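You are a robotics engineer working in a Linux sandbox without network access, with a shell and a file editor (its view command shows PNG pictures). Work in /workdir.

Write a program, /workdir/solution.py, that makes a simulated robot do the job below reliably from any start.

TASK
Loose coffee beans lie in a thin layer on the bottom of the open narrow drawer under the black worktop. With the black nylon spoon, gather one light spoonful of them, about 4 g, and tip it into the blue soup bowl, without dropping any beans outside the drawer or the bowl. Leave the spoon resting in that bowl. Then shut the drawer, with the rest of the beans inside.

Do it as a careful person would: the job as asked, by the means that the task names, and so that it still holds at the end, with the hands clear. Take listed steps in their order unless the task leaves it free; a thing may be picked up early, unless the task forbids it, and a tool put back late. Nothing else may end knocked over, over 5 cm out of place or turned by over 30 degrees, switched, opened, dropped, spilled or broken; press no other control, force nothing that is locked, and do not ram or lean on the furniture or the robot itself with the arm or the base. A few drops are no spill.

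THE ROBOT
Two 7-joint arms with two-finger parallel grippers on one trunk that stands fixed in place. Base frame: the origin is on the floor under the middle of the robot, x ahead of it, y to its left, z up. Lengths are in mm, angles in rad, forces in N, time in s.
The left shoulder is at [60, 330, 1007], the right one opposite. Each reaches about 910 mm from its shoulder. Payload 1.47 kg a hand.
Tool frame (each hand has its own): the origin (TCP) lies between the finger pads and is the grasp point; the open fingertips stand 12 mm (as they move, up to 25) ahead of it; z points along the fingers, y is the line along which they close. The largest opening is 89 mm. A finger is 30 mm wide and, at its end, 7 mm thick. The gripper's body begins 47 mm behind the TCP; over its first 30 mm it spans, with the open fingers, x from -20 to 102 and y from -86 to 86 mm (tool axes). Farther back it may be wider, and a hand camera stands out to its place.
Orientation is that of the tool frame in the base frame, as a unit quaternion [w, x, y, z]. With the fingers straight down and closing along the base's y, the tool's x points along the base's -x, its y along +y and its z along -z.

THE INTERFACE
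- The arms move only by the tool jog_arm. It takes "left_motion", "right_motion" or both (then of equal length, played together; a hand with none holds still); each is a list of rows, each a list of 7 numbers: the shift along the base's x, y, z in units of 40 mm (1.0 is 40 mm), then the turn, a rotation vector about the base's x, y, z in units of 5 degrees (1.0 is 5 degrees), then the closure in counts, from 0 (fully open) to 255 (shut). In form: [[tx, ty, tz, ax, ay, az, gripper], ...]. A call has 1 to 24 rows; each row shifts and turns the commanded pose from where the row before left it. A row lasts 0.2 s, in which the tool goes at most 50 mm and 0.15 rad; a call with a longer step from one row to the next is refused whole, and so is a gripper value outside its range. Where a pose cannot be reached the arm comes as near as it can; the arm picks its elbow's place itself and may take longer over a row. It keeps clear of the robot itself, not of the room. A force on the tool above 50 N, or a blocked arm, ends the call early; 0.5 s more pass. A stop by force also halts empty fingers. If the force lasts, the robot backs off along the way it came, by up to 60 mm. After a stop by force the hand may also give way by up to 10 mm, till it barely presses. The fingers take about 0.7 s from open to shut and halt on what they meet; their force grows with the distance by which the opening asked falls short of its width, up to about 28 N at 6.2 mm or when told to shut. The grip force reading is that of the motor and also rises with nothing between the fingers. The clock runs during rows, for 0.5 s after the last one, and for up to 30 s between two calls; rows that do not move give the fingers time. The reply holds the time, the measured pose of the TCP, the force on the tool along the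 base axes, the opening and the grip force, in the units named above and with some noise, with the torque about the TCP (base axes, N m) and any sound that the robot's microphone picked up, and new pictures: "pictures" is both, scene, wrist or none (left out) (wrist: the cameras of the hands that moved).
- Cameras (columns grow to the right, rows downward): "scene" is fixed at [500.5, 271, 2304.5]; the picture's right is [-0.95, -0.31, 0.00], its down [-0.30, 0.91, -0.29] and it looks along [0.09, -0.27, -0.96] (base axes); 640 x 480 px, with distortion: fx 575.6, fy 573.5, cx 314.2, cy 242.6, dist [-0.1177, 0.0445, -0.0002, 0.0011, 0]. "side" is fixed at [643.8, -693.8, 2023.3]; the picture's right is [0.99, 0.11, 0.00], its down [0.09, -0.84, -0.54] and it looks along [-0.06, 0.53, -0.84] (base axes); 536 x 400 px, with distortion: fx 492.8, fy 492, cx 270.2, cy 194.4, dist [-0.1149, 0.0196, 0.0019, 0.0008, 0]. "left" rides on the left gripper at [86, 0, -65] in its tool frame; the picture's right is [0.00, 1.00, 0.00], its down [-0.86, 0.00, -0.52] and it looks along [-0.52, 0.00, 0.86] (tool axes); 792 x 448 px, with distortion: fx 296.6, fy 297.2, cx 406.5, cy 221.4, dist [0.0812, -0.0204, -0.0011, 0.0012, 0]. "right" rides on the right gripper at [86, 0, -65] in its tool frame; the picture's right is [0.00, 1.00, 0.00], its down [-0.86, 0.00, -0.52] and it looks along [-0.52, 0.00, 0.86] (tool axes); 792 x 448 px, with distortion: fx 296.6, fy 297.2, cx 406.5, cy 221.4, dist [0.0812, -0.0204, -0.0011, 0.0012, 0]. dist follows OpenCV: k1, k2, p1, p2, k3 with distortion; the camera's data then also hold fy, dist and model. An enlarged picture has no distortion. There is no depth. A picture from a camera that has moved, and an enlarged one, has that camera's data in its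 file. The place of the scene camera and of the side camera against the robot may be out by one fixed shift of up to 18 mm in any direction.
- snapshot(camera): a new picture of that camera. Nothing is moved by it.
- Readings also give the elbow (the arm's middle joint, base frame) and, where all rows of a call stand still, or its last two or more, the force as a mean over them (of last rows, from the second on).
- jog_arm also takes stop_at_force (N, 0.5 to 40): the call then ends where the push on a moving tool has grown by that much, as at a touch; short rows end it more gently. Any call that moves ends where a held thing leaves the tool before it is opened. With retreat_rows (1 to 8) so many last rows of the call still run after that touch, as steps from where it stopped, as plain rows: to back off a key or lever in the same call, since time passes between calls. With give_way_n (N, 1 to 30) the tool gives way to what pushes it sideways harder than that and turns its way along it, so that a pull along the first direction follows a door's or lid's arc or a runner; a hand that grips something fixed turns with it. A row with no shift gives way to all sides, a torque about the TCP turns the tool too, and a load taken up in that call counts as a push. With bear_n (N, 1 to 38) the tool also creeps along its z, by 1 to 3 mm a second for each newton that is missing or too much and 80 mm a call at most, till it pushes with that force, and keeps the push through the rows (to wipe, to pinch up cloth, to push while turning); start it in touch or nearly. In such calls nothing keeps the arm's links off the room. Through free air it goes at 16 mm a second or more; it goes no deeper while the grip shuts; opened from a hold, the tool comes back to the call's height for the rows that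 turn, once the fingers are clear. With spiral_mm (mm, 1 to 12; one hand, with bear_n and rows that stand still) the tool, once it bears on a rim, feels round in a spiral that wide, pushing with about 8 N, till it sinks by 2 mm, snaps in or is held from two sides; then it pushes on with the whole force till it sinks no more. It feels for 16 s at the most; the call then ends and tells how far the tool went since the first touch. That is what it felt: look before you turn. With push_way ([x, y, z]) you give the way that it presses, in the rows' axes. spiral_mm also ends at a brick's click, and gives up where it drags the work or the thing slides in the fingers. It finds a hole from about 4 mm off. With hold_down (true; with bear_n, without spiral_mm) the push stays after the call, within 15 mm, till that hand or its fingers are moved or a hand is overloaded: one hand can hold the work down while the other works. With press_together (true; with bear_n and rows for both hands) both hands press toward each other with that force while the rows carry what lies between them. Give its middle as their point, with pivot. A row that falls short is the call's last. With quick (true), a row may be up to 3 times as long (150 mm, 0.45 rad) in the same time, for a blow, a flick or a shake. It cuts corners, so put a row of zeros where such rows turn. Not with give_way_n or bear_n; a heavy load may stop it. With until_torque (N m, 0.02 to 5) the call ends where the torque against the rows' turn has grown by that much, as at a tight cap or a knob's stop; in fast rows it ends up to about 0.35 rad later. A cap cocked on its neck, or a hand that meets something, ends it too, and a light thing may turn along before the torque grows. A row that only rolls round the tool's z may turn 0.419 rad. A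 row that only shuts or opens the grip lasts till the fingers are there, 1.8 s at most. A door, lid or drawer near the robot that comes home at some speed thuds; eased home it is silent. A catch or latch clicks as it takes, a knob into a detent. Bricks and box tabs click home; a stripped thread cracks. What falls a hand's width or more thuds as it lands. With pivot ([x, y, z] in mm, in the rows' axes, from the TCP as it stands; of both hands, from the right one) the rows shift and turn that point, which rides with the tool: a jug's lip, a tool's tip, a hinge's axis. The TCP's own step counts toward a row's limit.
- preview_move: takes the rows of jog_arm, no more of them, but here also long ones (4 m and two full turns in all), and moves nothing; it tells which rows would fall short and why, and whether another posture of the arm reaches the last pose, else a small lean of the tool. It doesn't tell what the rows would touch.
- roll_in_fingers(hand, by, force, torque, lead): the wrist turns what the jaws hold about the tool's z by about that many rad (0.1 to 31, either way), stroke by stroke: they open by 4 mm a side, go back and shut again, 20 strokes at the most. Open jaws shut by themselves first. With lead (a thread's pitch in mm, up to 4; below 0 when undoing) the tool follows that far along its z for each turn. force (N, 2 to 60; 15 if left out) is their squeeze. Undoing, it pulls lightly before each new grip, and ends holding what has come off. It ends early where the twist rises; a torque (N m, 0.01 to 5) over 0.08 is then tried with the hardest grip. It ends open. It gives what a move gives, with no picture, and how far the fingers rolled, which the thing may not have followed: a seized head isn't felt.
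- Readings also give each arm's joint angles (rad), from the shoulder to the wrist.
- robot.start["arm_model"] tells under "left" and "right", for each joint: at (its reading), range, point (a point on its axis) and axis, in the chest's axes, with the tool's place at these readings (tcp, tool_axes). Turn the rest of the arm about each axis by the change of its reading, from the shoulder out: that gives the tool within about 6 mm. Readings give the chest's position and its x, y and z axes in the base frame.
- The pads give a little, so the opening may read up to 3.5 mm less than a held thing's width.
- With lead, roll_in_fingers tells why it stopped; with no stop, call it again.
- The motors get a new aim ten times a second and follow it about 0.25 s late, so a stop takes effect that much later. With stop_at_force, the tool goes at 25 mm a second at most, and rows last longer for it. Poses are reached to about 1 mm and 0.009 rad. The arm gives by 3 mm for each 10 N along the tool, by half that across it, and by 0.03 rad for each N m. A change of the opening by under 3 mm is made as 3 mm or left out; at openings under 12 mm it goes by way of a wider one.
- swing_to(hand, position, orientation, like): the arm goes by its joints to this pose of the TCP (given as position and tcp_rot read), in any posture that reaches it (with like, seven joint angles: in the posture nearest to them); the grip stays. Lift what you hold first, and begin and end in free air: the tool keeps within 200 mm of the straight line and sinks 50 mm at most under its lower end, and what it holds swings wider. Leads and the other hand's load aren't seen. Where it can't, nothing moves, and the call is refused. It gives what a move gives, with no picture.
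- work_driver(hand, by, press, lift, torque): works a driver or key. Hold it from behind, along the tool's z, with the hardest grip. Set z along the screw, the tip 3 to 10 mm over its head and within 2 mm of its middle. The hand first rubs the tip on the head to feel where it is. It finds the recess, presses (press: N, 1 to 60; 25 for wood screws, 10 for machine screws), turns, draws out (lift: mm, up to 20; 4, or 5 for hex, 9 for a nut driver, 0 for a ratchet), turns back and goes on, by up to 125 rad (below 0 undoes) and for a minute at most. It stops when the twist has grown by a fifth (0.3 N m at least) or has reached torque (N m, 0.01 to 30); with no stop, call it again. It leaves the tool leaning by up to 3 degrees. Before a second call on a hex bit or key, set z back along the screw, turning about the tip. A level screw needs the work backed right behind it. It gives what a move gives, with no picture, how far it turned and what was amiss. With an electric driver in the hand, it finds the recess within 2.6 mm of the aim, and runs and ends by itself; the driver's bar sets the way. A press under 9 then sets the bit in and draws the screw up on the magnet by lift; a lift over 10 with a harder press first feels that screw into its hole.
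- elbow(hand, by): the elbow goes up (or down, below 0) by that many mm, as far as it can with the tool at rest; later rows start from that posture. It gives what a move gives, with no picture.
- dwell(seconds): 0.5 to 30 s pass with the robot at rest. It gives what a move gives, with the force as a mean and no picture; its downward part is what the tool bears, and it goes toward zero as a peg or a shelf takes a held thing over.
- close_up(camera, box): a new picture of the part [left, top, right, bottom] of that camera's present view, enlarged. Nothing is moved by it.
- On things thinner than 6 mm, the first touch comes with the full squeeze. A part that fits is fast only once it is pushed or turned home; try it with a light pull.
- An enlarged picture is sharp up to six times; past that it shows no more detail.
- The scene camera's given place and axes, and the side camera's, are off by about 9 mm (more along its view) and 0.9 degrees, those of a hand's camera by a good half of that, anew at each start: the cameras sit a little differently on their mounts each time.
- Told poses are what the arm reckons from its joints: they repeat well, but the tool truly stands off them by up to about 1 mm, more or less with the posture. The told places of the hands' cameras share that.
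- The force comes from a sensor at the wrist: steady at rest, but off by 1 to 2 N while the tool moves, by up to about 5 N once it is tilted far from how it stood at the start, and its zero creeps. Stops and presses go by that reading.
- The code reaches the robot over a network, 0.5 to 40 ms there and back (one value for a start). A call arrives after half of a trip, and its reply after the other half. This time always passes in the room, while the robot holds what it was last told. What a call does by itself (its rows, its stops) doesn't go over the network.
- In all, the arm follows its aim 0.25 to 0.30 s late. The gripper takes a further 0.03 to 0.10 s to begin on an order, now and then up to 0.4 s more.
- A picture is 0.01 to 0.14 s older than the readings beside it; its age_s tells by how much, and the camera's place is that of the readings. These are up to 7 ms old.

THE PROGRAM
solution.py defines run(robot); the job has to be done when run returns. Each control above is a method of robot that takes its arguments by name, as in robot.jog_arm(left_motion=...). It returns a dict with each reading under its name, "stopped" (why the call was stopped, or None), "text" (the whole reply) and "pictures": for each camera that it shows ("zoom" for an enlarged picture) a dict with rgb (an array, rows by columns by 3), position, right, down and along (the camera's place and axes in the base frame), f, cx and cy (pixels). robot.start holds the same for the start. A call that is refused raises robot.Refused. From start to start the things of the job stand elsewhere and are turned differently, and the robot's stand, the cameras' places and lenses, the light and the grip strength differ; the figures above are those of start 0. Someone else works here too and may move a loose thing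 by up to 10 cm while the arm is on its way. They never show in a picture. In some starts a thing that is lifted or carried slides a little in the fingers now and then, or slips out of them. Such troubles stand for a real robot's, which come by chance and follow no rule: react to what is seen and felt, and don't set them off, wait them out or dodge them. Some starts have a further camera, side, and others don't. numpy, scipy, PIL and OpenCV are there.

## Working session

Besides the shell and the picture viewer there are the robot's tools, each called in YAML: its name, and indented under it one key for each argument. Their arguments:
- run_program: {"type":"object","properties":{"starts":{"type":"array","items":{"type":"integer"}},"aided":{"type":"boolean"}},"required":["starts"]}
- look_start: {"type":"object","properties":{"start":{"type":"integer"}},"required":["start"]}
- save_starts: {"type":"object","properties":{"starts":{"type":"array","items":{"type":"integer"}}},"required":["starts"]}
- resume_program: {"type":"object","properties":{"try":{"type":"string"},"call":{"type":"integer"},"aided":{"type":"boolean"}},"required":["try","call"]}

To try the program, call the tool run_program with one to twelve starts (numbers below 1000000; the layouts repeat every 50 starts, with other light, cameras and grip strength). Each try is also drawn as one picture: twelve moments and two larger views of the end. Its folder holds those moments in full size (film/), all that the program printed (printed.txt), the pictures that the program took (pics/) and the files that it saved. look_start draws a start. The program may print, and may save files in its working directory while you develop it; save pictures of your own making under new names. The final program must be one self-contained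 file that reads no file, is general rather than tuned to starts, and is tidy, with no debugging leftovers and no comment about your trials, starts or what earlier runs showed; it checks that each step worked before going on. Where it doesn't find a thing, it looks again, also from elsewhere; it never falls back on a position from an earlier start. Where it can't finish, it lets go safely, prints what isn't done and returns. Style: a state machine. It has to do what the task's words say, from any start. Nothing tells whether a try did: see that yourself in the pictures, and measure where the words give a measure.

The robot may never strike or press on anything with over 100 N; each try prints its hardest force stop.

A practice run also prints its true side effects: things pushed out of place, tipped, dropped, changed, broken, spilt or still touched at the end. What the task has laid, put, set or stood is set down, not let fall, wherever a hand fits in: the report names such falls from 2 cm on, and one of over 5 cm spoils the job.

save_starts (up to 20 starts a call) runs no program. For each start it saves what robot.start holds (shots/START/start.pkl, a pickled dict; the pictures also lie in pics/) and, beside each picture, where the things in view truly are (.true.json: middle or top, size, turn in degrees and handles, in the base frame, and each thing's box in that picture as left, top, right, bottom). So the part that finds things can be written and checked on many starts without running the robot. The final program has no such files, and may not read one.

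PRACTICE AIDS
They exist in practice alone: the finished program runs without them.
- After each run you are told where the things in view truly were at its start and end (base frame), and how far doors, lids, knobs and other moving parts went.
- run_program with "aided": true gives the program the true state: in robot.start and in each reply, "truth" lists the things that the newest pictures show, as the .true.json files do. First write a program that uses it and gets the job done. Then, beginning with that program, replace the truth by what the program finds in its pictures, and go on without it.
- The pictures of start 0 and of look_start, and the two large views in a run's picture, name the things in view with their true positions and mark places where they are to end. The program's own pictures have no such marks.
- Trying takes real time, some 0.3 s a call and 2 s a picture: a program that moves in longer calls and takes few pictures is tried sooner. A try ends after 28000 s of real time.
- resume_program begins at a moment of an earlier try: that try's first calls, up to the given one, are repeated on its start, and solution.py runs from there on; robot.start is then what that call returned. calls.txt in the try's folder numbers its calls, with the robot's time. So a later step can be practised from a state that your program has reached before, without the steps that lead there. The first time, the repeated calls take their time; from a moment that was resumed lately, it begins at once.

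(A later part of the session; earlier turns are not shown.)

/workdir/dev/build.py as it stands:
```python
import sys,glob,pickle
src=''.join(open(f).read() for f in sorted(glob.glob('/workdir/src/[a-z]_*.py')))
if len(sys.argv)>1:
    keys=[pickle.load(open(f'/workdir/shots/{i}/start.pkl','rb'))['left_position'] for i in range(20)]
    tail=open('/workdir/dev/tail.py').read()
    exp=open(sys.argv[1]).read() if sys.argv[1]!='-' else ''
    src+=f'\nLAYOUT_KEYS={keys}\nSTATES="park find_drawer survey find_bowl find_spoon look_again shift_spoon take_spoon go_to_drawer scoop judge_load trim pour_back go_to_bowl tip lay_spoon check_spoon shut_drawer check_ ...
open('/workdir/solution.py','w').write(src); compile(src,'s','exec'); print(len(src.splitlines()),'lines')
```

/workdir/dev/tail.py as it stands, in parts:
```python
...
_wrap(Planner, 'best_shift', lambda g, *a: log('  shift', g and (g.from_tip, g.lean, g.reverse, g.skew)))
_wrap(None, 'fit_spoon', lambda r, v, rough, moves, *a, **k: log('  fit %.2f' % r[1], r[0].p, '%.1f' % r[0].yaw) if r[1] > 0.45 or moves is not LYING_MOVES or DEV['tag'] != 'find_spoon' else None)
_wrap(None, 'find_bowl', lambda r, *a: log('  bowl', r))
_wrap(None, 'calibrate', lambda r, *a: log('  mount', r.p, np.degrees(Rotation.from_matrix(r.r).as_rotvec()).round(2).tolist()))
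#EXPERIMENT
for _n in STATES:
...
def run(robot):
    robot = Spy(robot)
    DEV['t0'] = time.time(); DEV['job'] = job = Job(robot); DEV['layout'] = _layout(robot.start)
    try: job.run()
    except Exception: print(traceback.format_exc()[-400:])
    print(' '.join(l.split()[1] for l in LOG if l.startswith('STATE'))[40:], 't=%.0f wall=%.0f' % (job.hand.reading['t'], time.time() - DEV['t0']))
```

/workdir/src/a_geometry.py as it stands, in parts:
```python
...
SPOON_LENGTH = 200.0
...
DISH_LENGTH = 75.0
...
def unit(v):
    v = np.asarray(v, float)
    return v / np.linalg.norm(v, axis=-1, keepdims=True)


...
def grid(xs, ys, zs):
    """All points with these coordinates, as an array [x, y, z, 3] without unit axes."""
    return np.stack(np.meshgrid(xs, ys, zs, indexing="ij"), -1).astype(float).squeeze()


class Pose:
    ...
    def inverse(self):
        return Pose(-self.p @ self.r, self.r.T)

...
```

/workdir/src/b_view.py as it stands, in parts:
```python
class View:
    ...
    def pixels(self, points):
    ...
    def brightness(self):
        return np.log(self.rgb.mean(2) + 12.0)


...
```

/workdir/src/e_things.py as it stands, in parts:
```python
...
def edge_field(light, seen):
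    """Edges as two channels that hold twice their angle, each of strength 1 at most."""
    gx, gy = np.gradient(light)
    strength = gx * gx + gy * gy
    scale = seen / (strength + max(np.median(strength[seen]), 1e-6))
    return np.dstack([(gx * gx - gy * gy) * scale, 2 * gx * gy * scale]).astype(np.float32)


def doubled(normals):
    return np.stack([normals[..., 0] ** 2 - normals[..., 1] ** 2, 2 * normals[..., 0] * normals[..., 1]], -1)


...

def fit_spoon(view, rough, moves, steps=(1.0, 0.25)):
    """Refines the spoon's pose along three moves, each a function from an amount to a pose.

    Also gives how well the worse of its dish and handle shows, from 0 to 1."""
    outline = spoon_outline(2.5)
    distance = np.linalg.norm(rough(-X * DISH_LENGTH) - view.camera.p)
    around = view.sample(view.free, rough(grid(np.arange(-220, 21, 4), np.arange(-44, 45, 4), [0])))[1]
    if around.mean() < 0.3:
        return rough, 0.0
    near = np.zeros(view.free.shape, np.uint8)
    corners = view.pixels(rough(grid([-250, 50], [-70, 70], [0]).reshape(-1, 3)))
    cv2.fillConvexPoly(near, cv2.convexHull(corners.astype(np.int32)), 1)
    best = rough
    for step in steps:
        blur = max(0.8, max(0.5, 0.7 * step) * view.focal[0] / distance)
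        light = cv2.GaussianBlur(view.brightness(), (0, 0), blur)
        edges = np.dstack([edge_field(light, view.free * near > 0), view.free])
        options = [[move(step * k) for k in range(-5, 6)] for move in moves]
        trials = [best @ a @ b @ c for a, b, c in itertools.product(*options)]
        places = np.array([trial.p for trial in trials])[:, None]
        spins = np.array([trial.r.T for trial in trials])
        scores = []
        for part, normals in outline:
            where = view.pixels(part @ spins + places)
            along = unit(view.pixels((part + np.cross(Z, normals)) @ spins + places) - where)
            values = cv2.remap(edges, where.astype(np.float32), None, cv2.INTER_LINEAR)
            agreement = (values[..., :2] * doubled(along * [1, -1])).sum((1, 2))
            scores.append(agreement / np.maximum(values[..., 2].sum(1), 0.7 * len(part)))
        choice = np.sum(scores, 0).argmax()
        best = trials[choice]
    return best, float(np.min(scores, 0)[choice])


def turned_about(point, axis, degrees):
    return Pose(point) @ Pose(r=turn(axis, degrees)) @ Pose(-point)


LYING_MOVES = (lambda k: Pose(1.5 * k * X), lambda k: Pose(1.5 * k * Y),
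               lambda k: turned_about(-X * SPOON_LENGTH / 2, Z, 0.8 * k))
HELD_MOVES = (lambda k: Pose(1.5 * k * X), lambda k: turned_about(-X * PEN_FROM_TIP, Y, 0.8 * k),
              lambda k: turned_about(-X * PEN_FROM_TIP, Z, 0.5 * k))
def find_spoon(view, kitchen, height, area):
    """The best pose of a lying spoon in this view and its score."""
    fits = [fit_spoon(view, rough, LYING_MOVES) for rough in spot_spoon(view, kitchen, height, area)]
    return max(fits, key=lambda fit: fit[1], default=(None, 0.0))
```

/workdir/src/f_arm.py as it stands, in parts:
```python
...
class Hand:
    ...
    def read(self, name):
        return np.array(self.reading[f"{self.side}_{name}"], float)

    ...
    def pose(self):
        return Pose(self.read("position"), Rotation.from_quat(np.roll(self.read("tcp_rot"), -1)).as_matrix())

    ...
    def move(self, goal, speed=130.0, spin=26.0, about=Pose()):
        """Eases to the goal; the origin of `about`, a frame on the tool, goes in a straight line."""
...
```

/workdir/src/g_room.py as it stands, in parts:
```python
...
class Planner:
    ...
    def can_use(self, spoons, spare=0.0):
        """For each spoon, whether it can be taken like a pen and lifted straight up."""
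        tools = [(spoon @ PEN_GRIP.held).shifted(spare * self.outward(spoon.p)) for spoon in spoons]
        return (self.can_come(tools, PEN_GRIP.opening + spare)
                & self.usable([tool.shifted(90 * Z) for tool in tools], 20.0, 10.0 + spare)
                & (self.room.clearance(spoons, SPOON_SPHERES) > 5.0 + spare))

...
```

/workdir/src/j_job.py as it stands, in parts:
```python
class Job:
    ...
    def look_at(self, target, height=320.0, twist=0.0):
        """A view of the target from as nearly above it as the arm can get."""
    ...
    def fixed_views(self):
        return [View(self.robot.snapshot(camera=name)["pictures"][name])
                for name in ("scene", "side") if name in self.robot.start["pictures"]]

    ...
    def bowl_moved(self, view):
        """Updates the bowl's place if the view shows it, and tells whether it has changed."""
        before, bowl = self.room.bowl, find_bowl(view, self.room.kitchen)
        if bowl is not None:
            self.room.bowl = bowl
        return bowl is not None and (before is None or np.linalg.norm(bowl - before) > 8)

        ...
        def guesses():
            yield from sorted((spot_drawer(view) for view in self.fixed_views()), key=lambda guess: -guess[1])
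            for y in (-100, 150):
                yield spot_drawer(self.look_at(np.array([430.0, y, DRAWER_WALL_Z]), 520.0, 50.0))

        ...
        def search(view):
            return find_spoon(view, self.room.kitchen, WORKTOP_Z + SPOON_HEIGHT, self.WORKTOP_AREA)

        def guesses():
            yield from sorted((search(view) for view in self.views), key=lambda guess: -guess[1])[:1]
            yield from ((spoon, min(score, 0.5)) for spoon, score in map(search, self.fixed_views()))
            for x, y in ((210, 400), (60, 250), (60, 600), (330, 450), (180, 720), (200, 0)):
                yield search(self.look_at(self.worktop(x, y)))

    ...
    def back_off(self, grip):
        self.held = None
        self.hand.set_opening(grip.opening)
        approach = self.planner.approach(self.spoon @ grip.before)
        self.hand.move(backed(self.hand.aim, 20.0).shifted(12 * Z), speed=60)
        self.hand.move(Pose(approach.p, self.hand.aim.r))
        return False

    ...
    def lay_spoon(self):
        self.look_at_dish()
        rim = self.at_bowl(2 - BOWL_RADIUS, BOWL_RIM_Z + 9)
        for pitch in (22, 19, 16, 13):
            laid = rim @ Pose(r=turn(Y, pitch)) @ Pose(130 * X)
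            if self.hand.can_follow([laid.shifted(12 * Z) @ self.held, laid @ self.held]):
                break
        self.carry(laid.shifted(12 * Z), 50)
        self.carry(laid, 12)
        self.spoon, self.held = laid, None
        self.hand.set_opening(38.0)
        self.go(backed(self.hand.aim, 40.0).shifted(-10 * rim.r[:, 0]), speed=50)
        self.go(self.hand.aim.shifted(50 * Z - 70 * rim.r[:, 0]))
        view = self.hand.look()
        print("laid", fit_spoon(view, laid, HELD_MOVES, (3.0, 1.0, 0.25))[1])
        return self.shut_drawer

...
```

View /tmp/m.png

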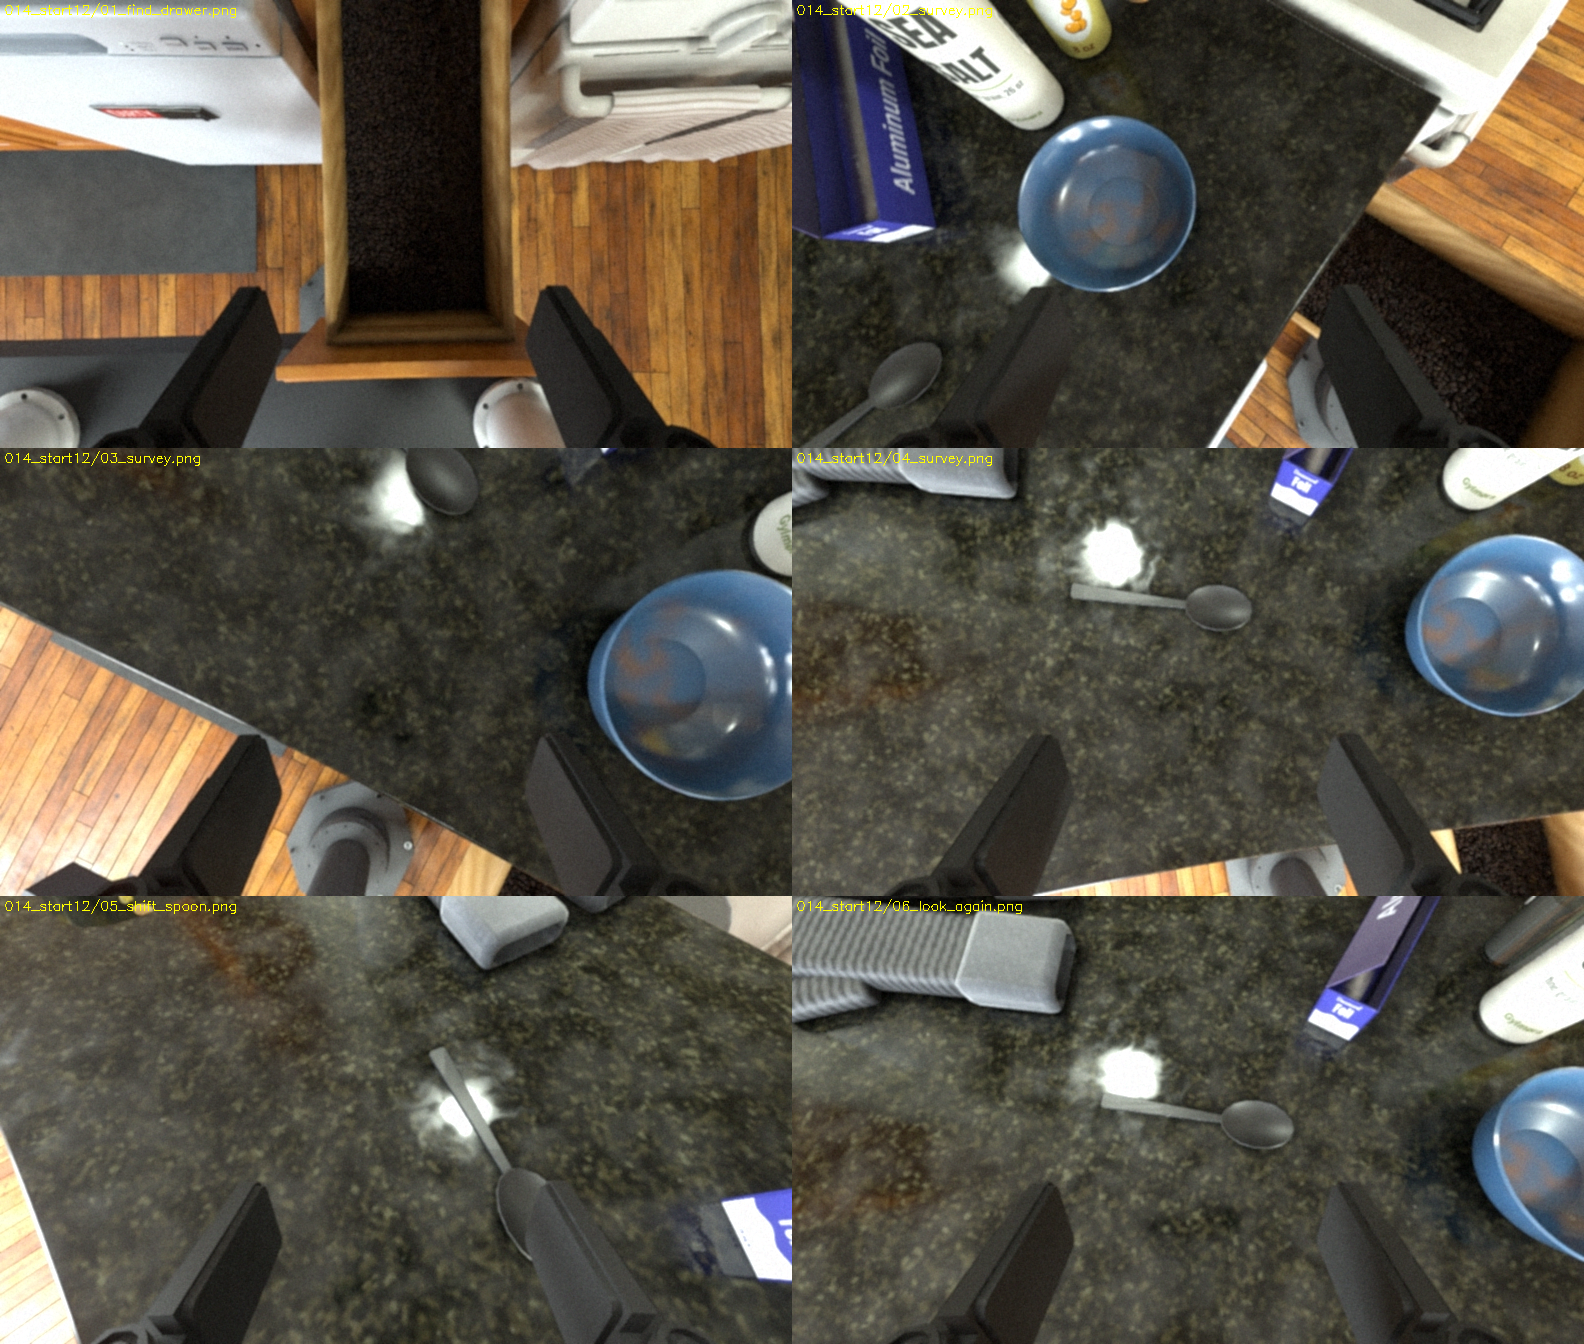

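```bash
cd /workdir; python3 - <<'E'
s=open('src/e_things.py').read()
a=s.index('def fit_spoon'); b=s.index('def turned_about')
s=s[:a]+'''def fit_spoon(view, rough, moves, steps=(1.0, 0.25)):
    """Refines the spoon's pose along three moves, each a function from an amount to a pose."""
    near = np.zeros(view.free.shape, np.uint8)
    corners = view.pixels(rough(grid([-250, 50], [-70, 70], [0]).reshape(-1, 3)))
    cv2.fillConvexPoly(near, cv2.convexHull(corners.astype(np.int32)), 1)
    near = view.free * near > 0
    if not near.any():
        return Fit(rough)
    outline = spoon_outline(2.5)
    sizes = np.array([len(part) for part, _ in outline])
    pixels_per_mm = view.focal[0] / np.linalg.norm(rough(-X * DISH_LENGTH) - view.camera.p)
    best = rough
    for step in steps:
        light = cv2.GaussianBlur(view.brightness(), (0, 0), max(0.8, max(0.5, 0.7 * step) * pixels_per_mm))
        edges = np.dstack([edge_field(light, near), view.free])
        options = [[move(step * k) for k in range(-5, 6)] for move in moves]
        trials = [best @ a @ b @ c for a, b, c in itertools.product(*options)]
        places = np.array([trial.p for trial in trials])[:, None]
        spins = np.array([trial.r.T for trial in trials])
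        agreeing, seen = [], []
        for part, normals in outline:
            where = view.pixels(part @ spins + places)
            along = view.pixels((part + np.cross(Z, normals)) @ spins + places) - where
            values = cv2.remap(edges, where.astype(np.float32), None, cv2.INTER_LINEAR)
            agreeing.append((values[..., :2] * doubled(unit(along * [1, -1] + 1e-9))).sum((1, 2)))
            seen.append(values[..., 2].sum(1))
        agreeing, seen = np.transpose(agreeing), np.transpose(seen)
        visible = agreeing.sum(1) / np.maximum(seen.sum(1), 0.3 * sizes.sum())
        k = visible.argmax()
        best = trials[k]
    return Fit(best, (agreeing[k] / np.maximum(seen[k], 0.7 * sizes)).min(), visible[k])


'''+s[b:]
s=s.replace('''    """The best pose of a lying spoon in this view and its score."""''','''    """The best fit of a lying spoon in this view."""')
s=s.replace("key=lambda fit: fit[1], default=(None, 0.0))","key=lambda fit: fit.whole, default=Fit(None))")
s=s.replace('''def spoon_outline(''','''class Fit(NamedTuple):
    """A spoon's pose, and how well the picture's edges agree with it, from 0 to 1."""
    pose: Pose
    whole: float = 0.0      # for the worse of dish and handle
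    visible: float = 0.0    # for as much as is in view


def spoon_outline(''',1)
open('src/e_things.py','w').write(s)
s=open('src/a_geometry.py').read(); s=s.replace("from collections import Counter\n","from collections import Counter\nfrom typing import NamedTuple\n"); open('src/a_geometry.py','w').write(s)
s=open('src/g_room.py').read(); s=s.replace("42, 1010]","45, 1030]"); open('src/g_room.py','w').write(s)
s=open('src/j_job.py').read()
s=s.replace('''            yield from sorted((search(view) for view in self.views), key=lambda guess: -guess[1])[:1]
            yield from ((spoon, min(score, 0.5)) for spoon, score in map(search, self.fixed_views()))
''','''            yield from sorted(map(search, self.views), key=lambda fit: -fit.whole)[:1]
            yield from (Fit(fit.pose, min(fit.whole, 0.5)) for fit in map(search, self.fixed_views()))
''').replace('''        for spoon, score in guesses():
            for twist in (0, 40):
                if 0.3 < score < 0.62:
                    spoon, score = search(self.look_at(spoon(-X * SPOON_LENGTH / 2), 290.0, twist))
            if score >= 0.62:
                self.spoon, self.views = spoon, []
                return self.take_spoon if self.planner.can_use([spoon])[0] else self.shift_spoon
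''','''        for fit in guesses():
            for twist in (0, 40):
                if 0.3 < fit.whole < 0.6:
                    fit = search(self.look_at(fit.pose(-X * SPOON_LENGTH / 2), 290.0, twist))
            if fit.whole >= 0.6:
                self.spoon, self.views = fit.pose, []
                return self.take_spoon if self.planner.can_use([self.spoon])[0] else self.shift_spoon
''').replace('''            spoon, score = fit_spoon(view, self.spoon, LYING_MOVES)
            if self.bowl_moved(view) or score < 0.4:
                return self.back_off(grip) if near else False
            self.spoon = spoon
            tool = spoon @ grip.before
''','''            fit = fit_spoon(view, self.spoon, LYING_MOVES)
            if self.bowl_moved(view) or fit.visible < 0.42:
                self.tried.append(grip)
                return self.back_off(grip) if near else False
            self.spoon = fit.pose
            tool = self.spoon @ grip.before
''').replace('''        spoon, score = fit_spoon(view, view.tool @ self.held.inverse(), HELD_MOVES)
        if score < 0.5:
            spoon, score = fit_spoon(view, view.tool @ self.held.inverse(), HELD_MOVES, (3.0, 1.0, 0.25))
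        if score > 0.3:
            self.held = spoon.inverse() @ view.tool
''','''        fit = max((fit_spoon(view, view.tool @ self.held.inverse(), HELD_MOVES, steps)
                   for steps in ((1.0, 0.25), (3.0, 1.0, 0.25))), key=lambda fit: fit.visible)
        if fit.visible > 0.35:
            self.held = fit.pose.inverse() @ view.tool
''').replace("(3.0, 1.0, 0.25))[1])","(3.0, 1.0, 0.25))[1:])")
open('src/j_job.py','w').write(s)
s=open('dev/tail.py').read()
s=s.replace("'  fit %.2f' % r[1]","'  fit %.2f %.2f' % r[1:]").replace("[40:], 't","[40:300], 't")
s=s.replace("#EXPERIMENT","Job.MOST_VISITS = 6\n#EXPERIMENT")
open('dev/tail.py','w').write(s)
E
python3 dev/build.py dev/x1.py
```

```text
1231 lines  File "<stdin>", line 89
    ''').replace("(3.0, 1.0, 0.25))[1])","(3.0, 1.0, 0.25))[1:])")
    ^
SyntaxError: unterminated triple-quoted string literal (detected at line 94)
```

run_program:
  starts: [12,6]
  aided: true

```text
start 12: the program ran to its end; ended at 343 s after 193 calls; force stops 0; side effects: none; picture: runs/015_start12/film.png
truly, at the start (base frame, mm): nylon spoon middle [866.0, 254.0, 919.0], turned 165.0 degrees; narrow cabinet drawer middle [379.0, -186.0, 767.0], slid to 420.0 (shut 0.0, open 430.0); soup bowl middle [784.0, -56.0, 943.0], turned -88.0 degrees
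truly, at the end (base frame, mm): nylon spoon middle [866.0, 254.0, 919.0], turned 165.0 degrees; narrow cabinet drawer middle [379.0, -186.0, 767.0], slid to 420.0 (shut 0.0, open 430.0); soup bowl middle [784.0, -56.0, 943.0], turned -88.0 degrees; sea salt canister middle [945.0, -93.0, 1023.0], turned -131.0 degrees; foil box lid middle [1084.0, 19.0, 990.0], turned to 58.0 degrees (shut 0.0, open 130.0); dishwasher cycle button middle [548.0, 91.0, 812.0], slid to -0.0 (shut 0.0, open 2.0); foil roll middle [1079.0, 12.0, 936.0], turned -36.0 degrees; foil box middle [1076.0, 8.0, 941.0], turned -36.0 degrees; dishwasher start button middle [549.0, 27.0, 805.0], slid to -0.0 (shut 0.0, open 2.0)
truly, parts that move: narrow cabinet drawer slides from 0 (shut) to 430 (open) mm: 420 at the start, 420 to 420 on the way, 420 at the end; dishwasher cycle button slides from 0 (shut) to 2 (open) mm: -0 at the start, -0 to -0 on the way, -0 at the end; dishwasher dry button slides from 0 (shut) to 2 (open) mm: -0 at the start, -0 to -0 on the way, -0 at the end; dishwasher start button slides from 0 (shut) to 2 (open) mm: -0 at the start, -0 to -0 on the way, -0 at the end; front left burner knob turns from 0 (shut) to 200 (open) degrees: 0 at the start, 0 to 0 on the way, 0 at the end; foil box lid turns from 0 (shut) to 130 (open) degrees: 58 at the start, 58 to 58 on the way, 58 at the end
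Not done: no success after many tries to find spoon
poon shift_spoon look_again find_spoon shift_spoon look_again find_spoon shift_spoon look_again find_spoon shift_spoon look_again find_spoon shift_spoon look_again find_spoon shift_spoon look_again find_spoon shift_spoon look_again find_spoon shift_spoon look_again find_spoon shift_spoon look_again find_spoon shift_spoon look_again find_spoon shift_spoon look_again find_spoon shift_spoon look_again find_spoon shift_spoon look_again find_spoon shift_spoon look_again give_up t=343 wall=987

start 6: the program ran to its end; ended at 153 s after 75 calls; force stops 0; side effects: none; picture: runs/015_start6/film.png
truly, at the start (base frame, mm): nylon spoon middle [781.0, 243.0, 919.0], turned -42.0 degrees; narrow cabinet drawer middle [427.0, -95.0, 767.0], slid to 420.0 (shut 0.0, open 430.0); soup bowl middle [757.0, -125.0, 943.0], turned 139.0 degrees
truly, at the end (base frame, mm): nylon spoon middle [718.0, -97.0, 962.0], turned -123.0 degrees; narrow cabinet drawer middle [846.0, -61.0, 767.0], slid to -0.0 (shut 0.0, open 430.0); soup bowl middle [757.0, -125.0, 943.0], turned 139.0 degrees; dishwasher start button middle [584.0, 129.0, 805.0], slid to -0.0 (shut 0.0, open 2.0); sign slider middle [562.0, 332.0, 599.0], slid to -0.0 (shut 0.0, open 88.0); front left burner knob middle [610.0, -421.0, 842.0], turned to 0.0 degrees (shut 0.0, open 200.0); narrow cabinet door middle [659.0, -76.0, 409.0], turned to 0.0 degrees (shut 0.0, open 100.0)
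truly, parts that move: narrow cabinet drawer slides from 0 (shut) to 430 (open) mm: 420 at the start, -0 to 420 on the way, -0 at the end; dishwasher cycle button slides from 0 (shut) to 2 (open) mm: -0 at the start, -0 to -0 on the way, -0 at the end; dishwasher dry button slides from 0 (shut) to 2 (open) mm: -0 at the start, -0 to -0 on the way, -0 at the end; dishwasher start button slides from 0 (shut) to 2 (open) mm: -0 at the start, -0 to -0 on the way, -0 at the end; front left burner knob turns from 0 (shut) to 200 (open) degrees: 0 at the start, 0 to 0 on the way, 0 at the end; foil box lid turns from 0 (shut) to 130 (open) degrees: 58 at the start, 58 to 58 on the way, 58 at the end; sign slider slides from 0 (shut) to 88 (open) mm: -0 at the start, -0 to -0 on the way, -0 at the end; back left burner knob turns from 0 (shut) to 200 (open) degrees: 0 at the start, 0 to 0 on the way, 0 at the end
laid 0.002477956475250423
push None [0.3 0.1 0.2]
home True 1.2862879091090893 [-0.1  0.1 -0.2]
home True 1.2946801586775527 [-0.3  0.3 -0.4]
poon take_spoon go_to_drawer scoop go_to_bowl tip lay_spoon shut_drawer t=153 wall=526
```

```bash
cd /workdir && ls && wc -l src/* dev/* && cat src/a_geometry.py src/b_view.py
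```

```text
dev
pics
runs
shots
solution.py
src
start0
summ.py
   112 src/a_geometry.py
    84 src/b_view.py
    58 src/c_drawer.py
    52 src/d_calib.py
   143 src/e_things.py
   150 src/f_arm.py
   168 src/g_room.py
   388 src/j_job.py
    93 dev/base.py
     8 dev/build.py
    13 dev/crop.py
    29 dev/e1.py
    17 dev/e10.py
    28 dev/e2.py
    13 dev/e3.py
    13 dev/e4.py
    13 dev/e5.py
    19 dev/e6.py
    21 dev/e7.py
    17 dev/e8.py
    15 dev/e9.py
   202 dev/g_room_with_rake.py
    31 dev/kin.py
    12 dev/m1.py
     8 dev/m2.py
    21 dev/m3.py
    18 dev/m4.py
    16 dev/mont.py
    13 dev/off.py
    18 dev/patch.py
    10 dev/rect.py
     6 dev/s6.py
     8 dev/t1.py
    17 dev/t2.py
    13 dev/t3.py
    16 dev/t4.py
    15 dev/t5.py
     7 dev/t6.py
    19 dev/t7.py
    65 dev/tail.py
    11 dev/truth.py
     8 dev/x1.py
  1988 total
"""Spoon about 4 g of coffee beans from the open drawer into the blue bowl, leave the
spoon in the bowl and shut the drawer.

The left hand does the work and its camera does the measuring. Lengths are in mm and
angles in degrees, except for joint angles.
"""
import itertools
from collections import Counter

import cv2
import numpy as np
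from scipy.optimize import least_squares
from scipy.spatial.transform import Rotation

# The kitchen's frame has its origin on the floor under the worktop's front edge, on
# the drawer's middle line; x points into the cabinet and y to the left.
WORKTOP_Z = 915.0
DRAWER_HALF_WIDTH = 97.0
DRAWER_WALL_Z = 827.0
DRAWER_FLOOR_Z = 735.0
BEANS_Z = 745.0
PANEL_DEPTH = 32.0          # from the drawer's inner front to the face of its panel
USUAL_OPENING = 370.0        # of the drawer's inner front from the edge, where the search for the edge begins
PANEL_SHUT_X = 18.0

BOWL_RADIUS = 79.5
BOWL_RIM_Z = WORKTOP_Z + 56.0
BOWL_BOTTOM_Z = WORKTOP_Z + 6.0

# The spoon's frame has its origin at the dish's tip, level with the rim; x points from
# the handle towards the tip.
SPOON_LENGTH = 200.0
SPOON_HEIGHT = 8.0
DISH_LENGTH = 75.0
DISH_WIDTH = 50.0
DISH_MIDDLE = np.array([-DISH_LENGTH / 2, 0.0, 0.0])
PEN_FROM_TIP = 138.0        # where the fingers hold the handle for scooping

CAMERA_PLACE = np.array([86.0, 0.0, -65.0])
CAMERA_AXES = np.array([[0, 1, 0], [-0.8558, 0, -0.5173], [-0.5173, 0, 0.8558]])
FINGER_CORNER = np.array([-15.0, 0.0, 25.0])    # of the shut fingertips, away from the camera
FINGERTIP_GAP = 0.6
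FULL_OPENING = 89.0
X, Y, Z = np.eye(3)


class Trouble(Exception):
    """A step that cannot be finished."""


class SpoonLost(Exception):
    """The spoon has left the fingers."""


def unit(v):
    v = np.asarray(v, float)
    return v / np.linalg.norm(v, axis=-1, keepdims=True)


def turn(axis, degrees):
    return cv2.Rodrigues(np.radians(degrees) * np.asarray(axis, float))[0]


def heading(v):
    return float(np.degrees(np.arctan2(v[1], v[0])))


def wrap(degrees):
    return (degrees + 180.0) % 360.0 - 180.0


def grid(xs, ys, zs):
    """All points with these coordinates, as an array [x, y, z, 3] without unit axes."""
    return np.stack(np.meshgrid(xs, ys, zs, indexing="ij"), -1).astype(float).squeeze()


class Pose:
    """A rigid frame; pose @ other chains frames and pose(points) carries points out of it."""

    def __init__(self, p=(0, 0, 0), r=np.eye(3)):
        self.p = np.array(p, float)
        self.r = np.array(r, float)

    @classmethod
    def at(cls, p, yaw, pitch=0.0, roll=0.0):
        return cls(p, turn(Z, yaw) @ turn(Y, pitch) @ turn(X, roll))

    @property
    def yaw(self):
        return heading(self.r[:, 0])

    def __matmul__(self, other):
        return Pose(self(other.p), self.r @ other.r)

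    def __call__(self, points):
        return np.asarray(points, float) @ self.r.T + self.p

    def inverse(self):
        return Pose(-self.p @ self.r, self.r.T)

    def shifted(self, by):
        return Pose(self.p + by, self.r)

    def step_to(self, other):
        """The shift and the rotation vector (rad) that lead to the other pose."""
        return other.p - self.p, Rotation.from_matrix(other.r @ self.r.T).as_rotvec()

    def towards(self, other, share):
        shift, spin = self.step_to(other)
        return Pose(self.p + share * shift, Rotation.from_rotvec(share * spin).as_matrix() @ self.r)


class View:
    """A picture with its camera. With a tool pose and opening, the fingers are masked."""

    def __init__(self, picture, tool=None, opening=0.0):
        self.rgb = np.asarray(picture["rgb"], np.float32)
        axes = np.array([picture["right"], picture["down"], picture["along"]], float)
        self.camera = Pose(picture["position"], Rotation.from_matrix(axes.T).as_matrix())
        self.focal = np.array([picture["f"], picture.get("fy", picture["f"])])
        self.middle = np.array([picture["cx"], picture["cy"]])
        self.dist = np.array(picture.get("dist", np.zeros(5)), float)
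        self.tool = tool
        self.free = np.ones(self.rgb.shape[:2], np.float32)
        if tool is not None:
            for side in (-1, 1):
                tip = grid([-19, 19], side * (opening / 2 + np.array([-4, 12])), [28 - opening / 7])
                root = grid([-22, 22], side * (opening / 2 + np.array([-12, 48])), [-52])
                corners = self.pixels(tool(np.vstack([tip, root]).reshape(-1, 3)))
                cv2.fillConvexPoly(self.free, cv2.convexHull(corners.astype(np.int32)), 0)

    def pixels(self, points):
        local = self.camera.inverse()(points)
        flat = np.clip(local[..., :2] / np.maximum(local[..., 2:], 1.0), -1.6, 1.6)
        x, y = flat[..., 0], flat[..., 1]
        k1, k2, p1, p2, k3 = self.dist
        r2 = x * x + y * y
        radial = 1 + r2 * (k1 + r2 * (k2 + r2 * k3))
        bent = np.stack([x * radial + 2 * p1 * x * y + p2 * (r2 + 2 * x * x),
                         y * radial + 2 * p2 * x * y + p1 * (r2 + 2 * y * y)], -1)
        return bent * self.focal + self.middle

    def sample(self, image, points):
        """The image's values at a 2-D array of points, and which of these are in view."""
        where = self.pixels(points).astype(np.float32)
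        values = cv2.remap(image, where, None, cv2.INTER_LINEAR, borderMode=cv2.BORDER_REPLICATE)
        return values, cv2.remap(self.free, where, None, cv2.INTER_LINEAR) > 0.99

    def brightness(self):
        return np.log(self.rgb.mean(2) + 12.0)


def best_match(features, template, yaws):
    """Slides the template, turned by each yaw, over the features [x, y, channel].

    Returns the best score for each place and the yaw that gives it."""
    best = np.full(features.shape[:2], -np.inf, np.float32)
    best_yaw = np.zeros_like(best)
    for yaw in yaws:
        kernel = template(yaw).astype(np.float32)
        pad = kernel.shape[0] // 2
        padded = cv2.copyMakeBorder(features, pad, pad, pad, pad, cv2.BORDER_CONSTANT)
        score = cv2.matchTemplate(padded, kernel, cv2.TM_CCORR)
        best_yaw[score > best] = yaw
        best = np.maximum(best, score)
    return best, best_yaw


def peak(score):
    return np.unravel_index(np.argmax(score), score.shape)


def find_edges(view, image, points, normals, reach, least):
    """Where the image rises most steeply along each normal, as offsets; NaN for no edge."""
    offsets = np.linspace(-reach, reach, 81)
    values, seen = view.sample(image, points[:, None] + offsets[:, None] * np.reshape(normals, (-1, 1, 3)))
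    values = cv2.GaussianBlur(values, (0, 1), 40 * 1.2 / reach)
    slope = np.gradient(values, offsets, axis=1) * seen
    steepest = slope.argmax(1)
    inside = cv2.erode(seen.astype(np.uint8), np.ones((1, 7)), borderValue=0)[np.arange(len(seen)), steepest]
    return np.where((inside > 0) & (slope.max(1) > least), offsets[steepest], np.nan)


def robust_line(xs, ys):
    """Value at 0, slope and the number of points within 2 mm, of the line through most points."""
    xs, ys = xs[np.isfinite(ys)], ys[np.isfinite(ys)]
    if len(xs) < 6:
        return 0.0, 0.0, 0
    i, j = np.triu_indices(len(xs), 2)
    slopes = (ys[j] - ys[i]) / (xs[j] - xs[i])
    misses = np.abs(ys - ys[i, None] - slopes[:, None] * (xs - xs[i, None]))
    near = misses[np.minimum(misses, 2.0).sum(1).argmin()] < 2.0
    slope, value = np.polyfit(xs[near], ys[near], 1)
    return value, slope, int(near.sum())
```

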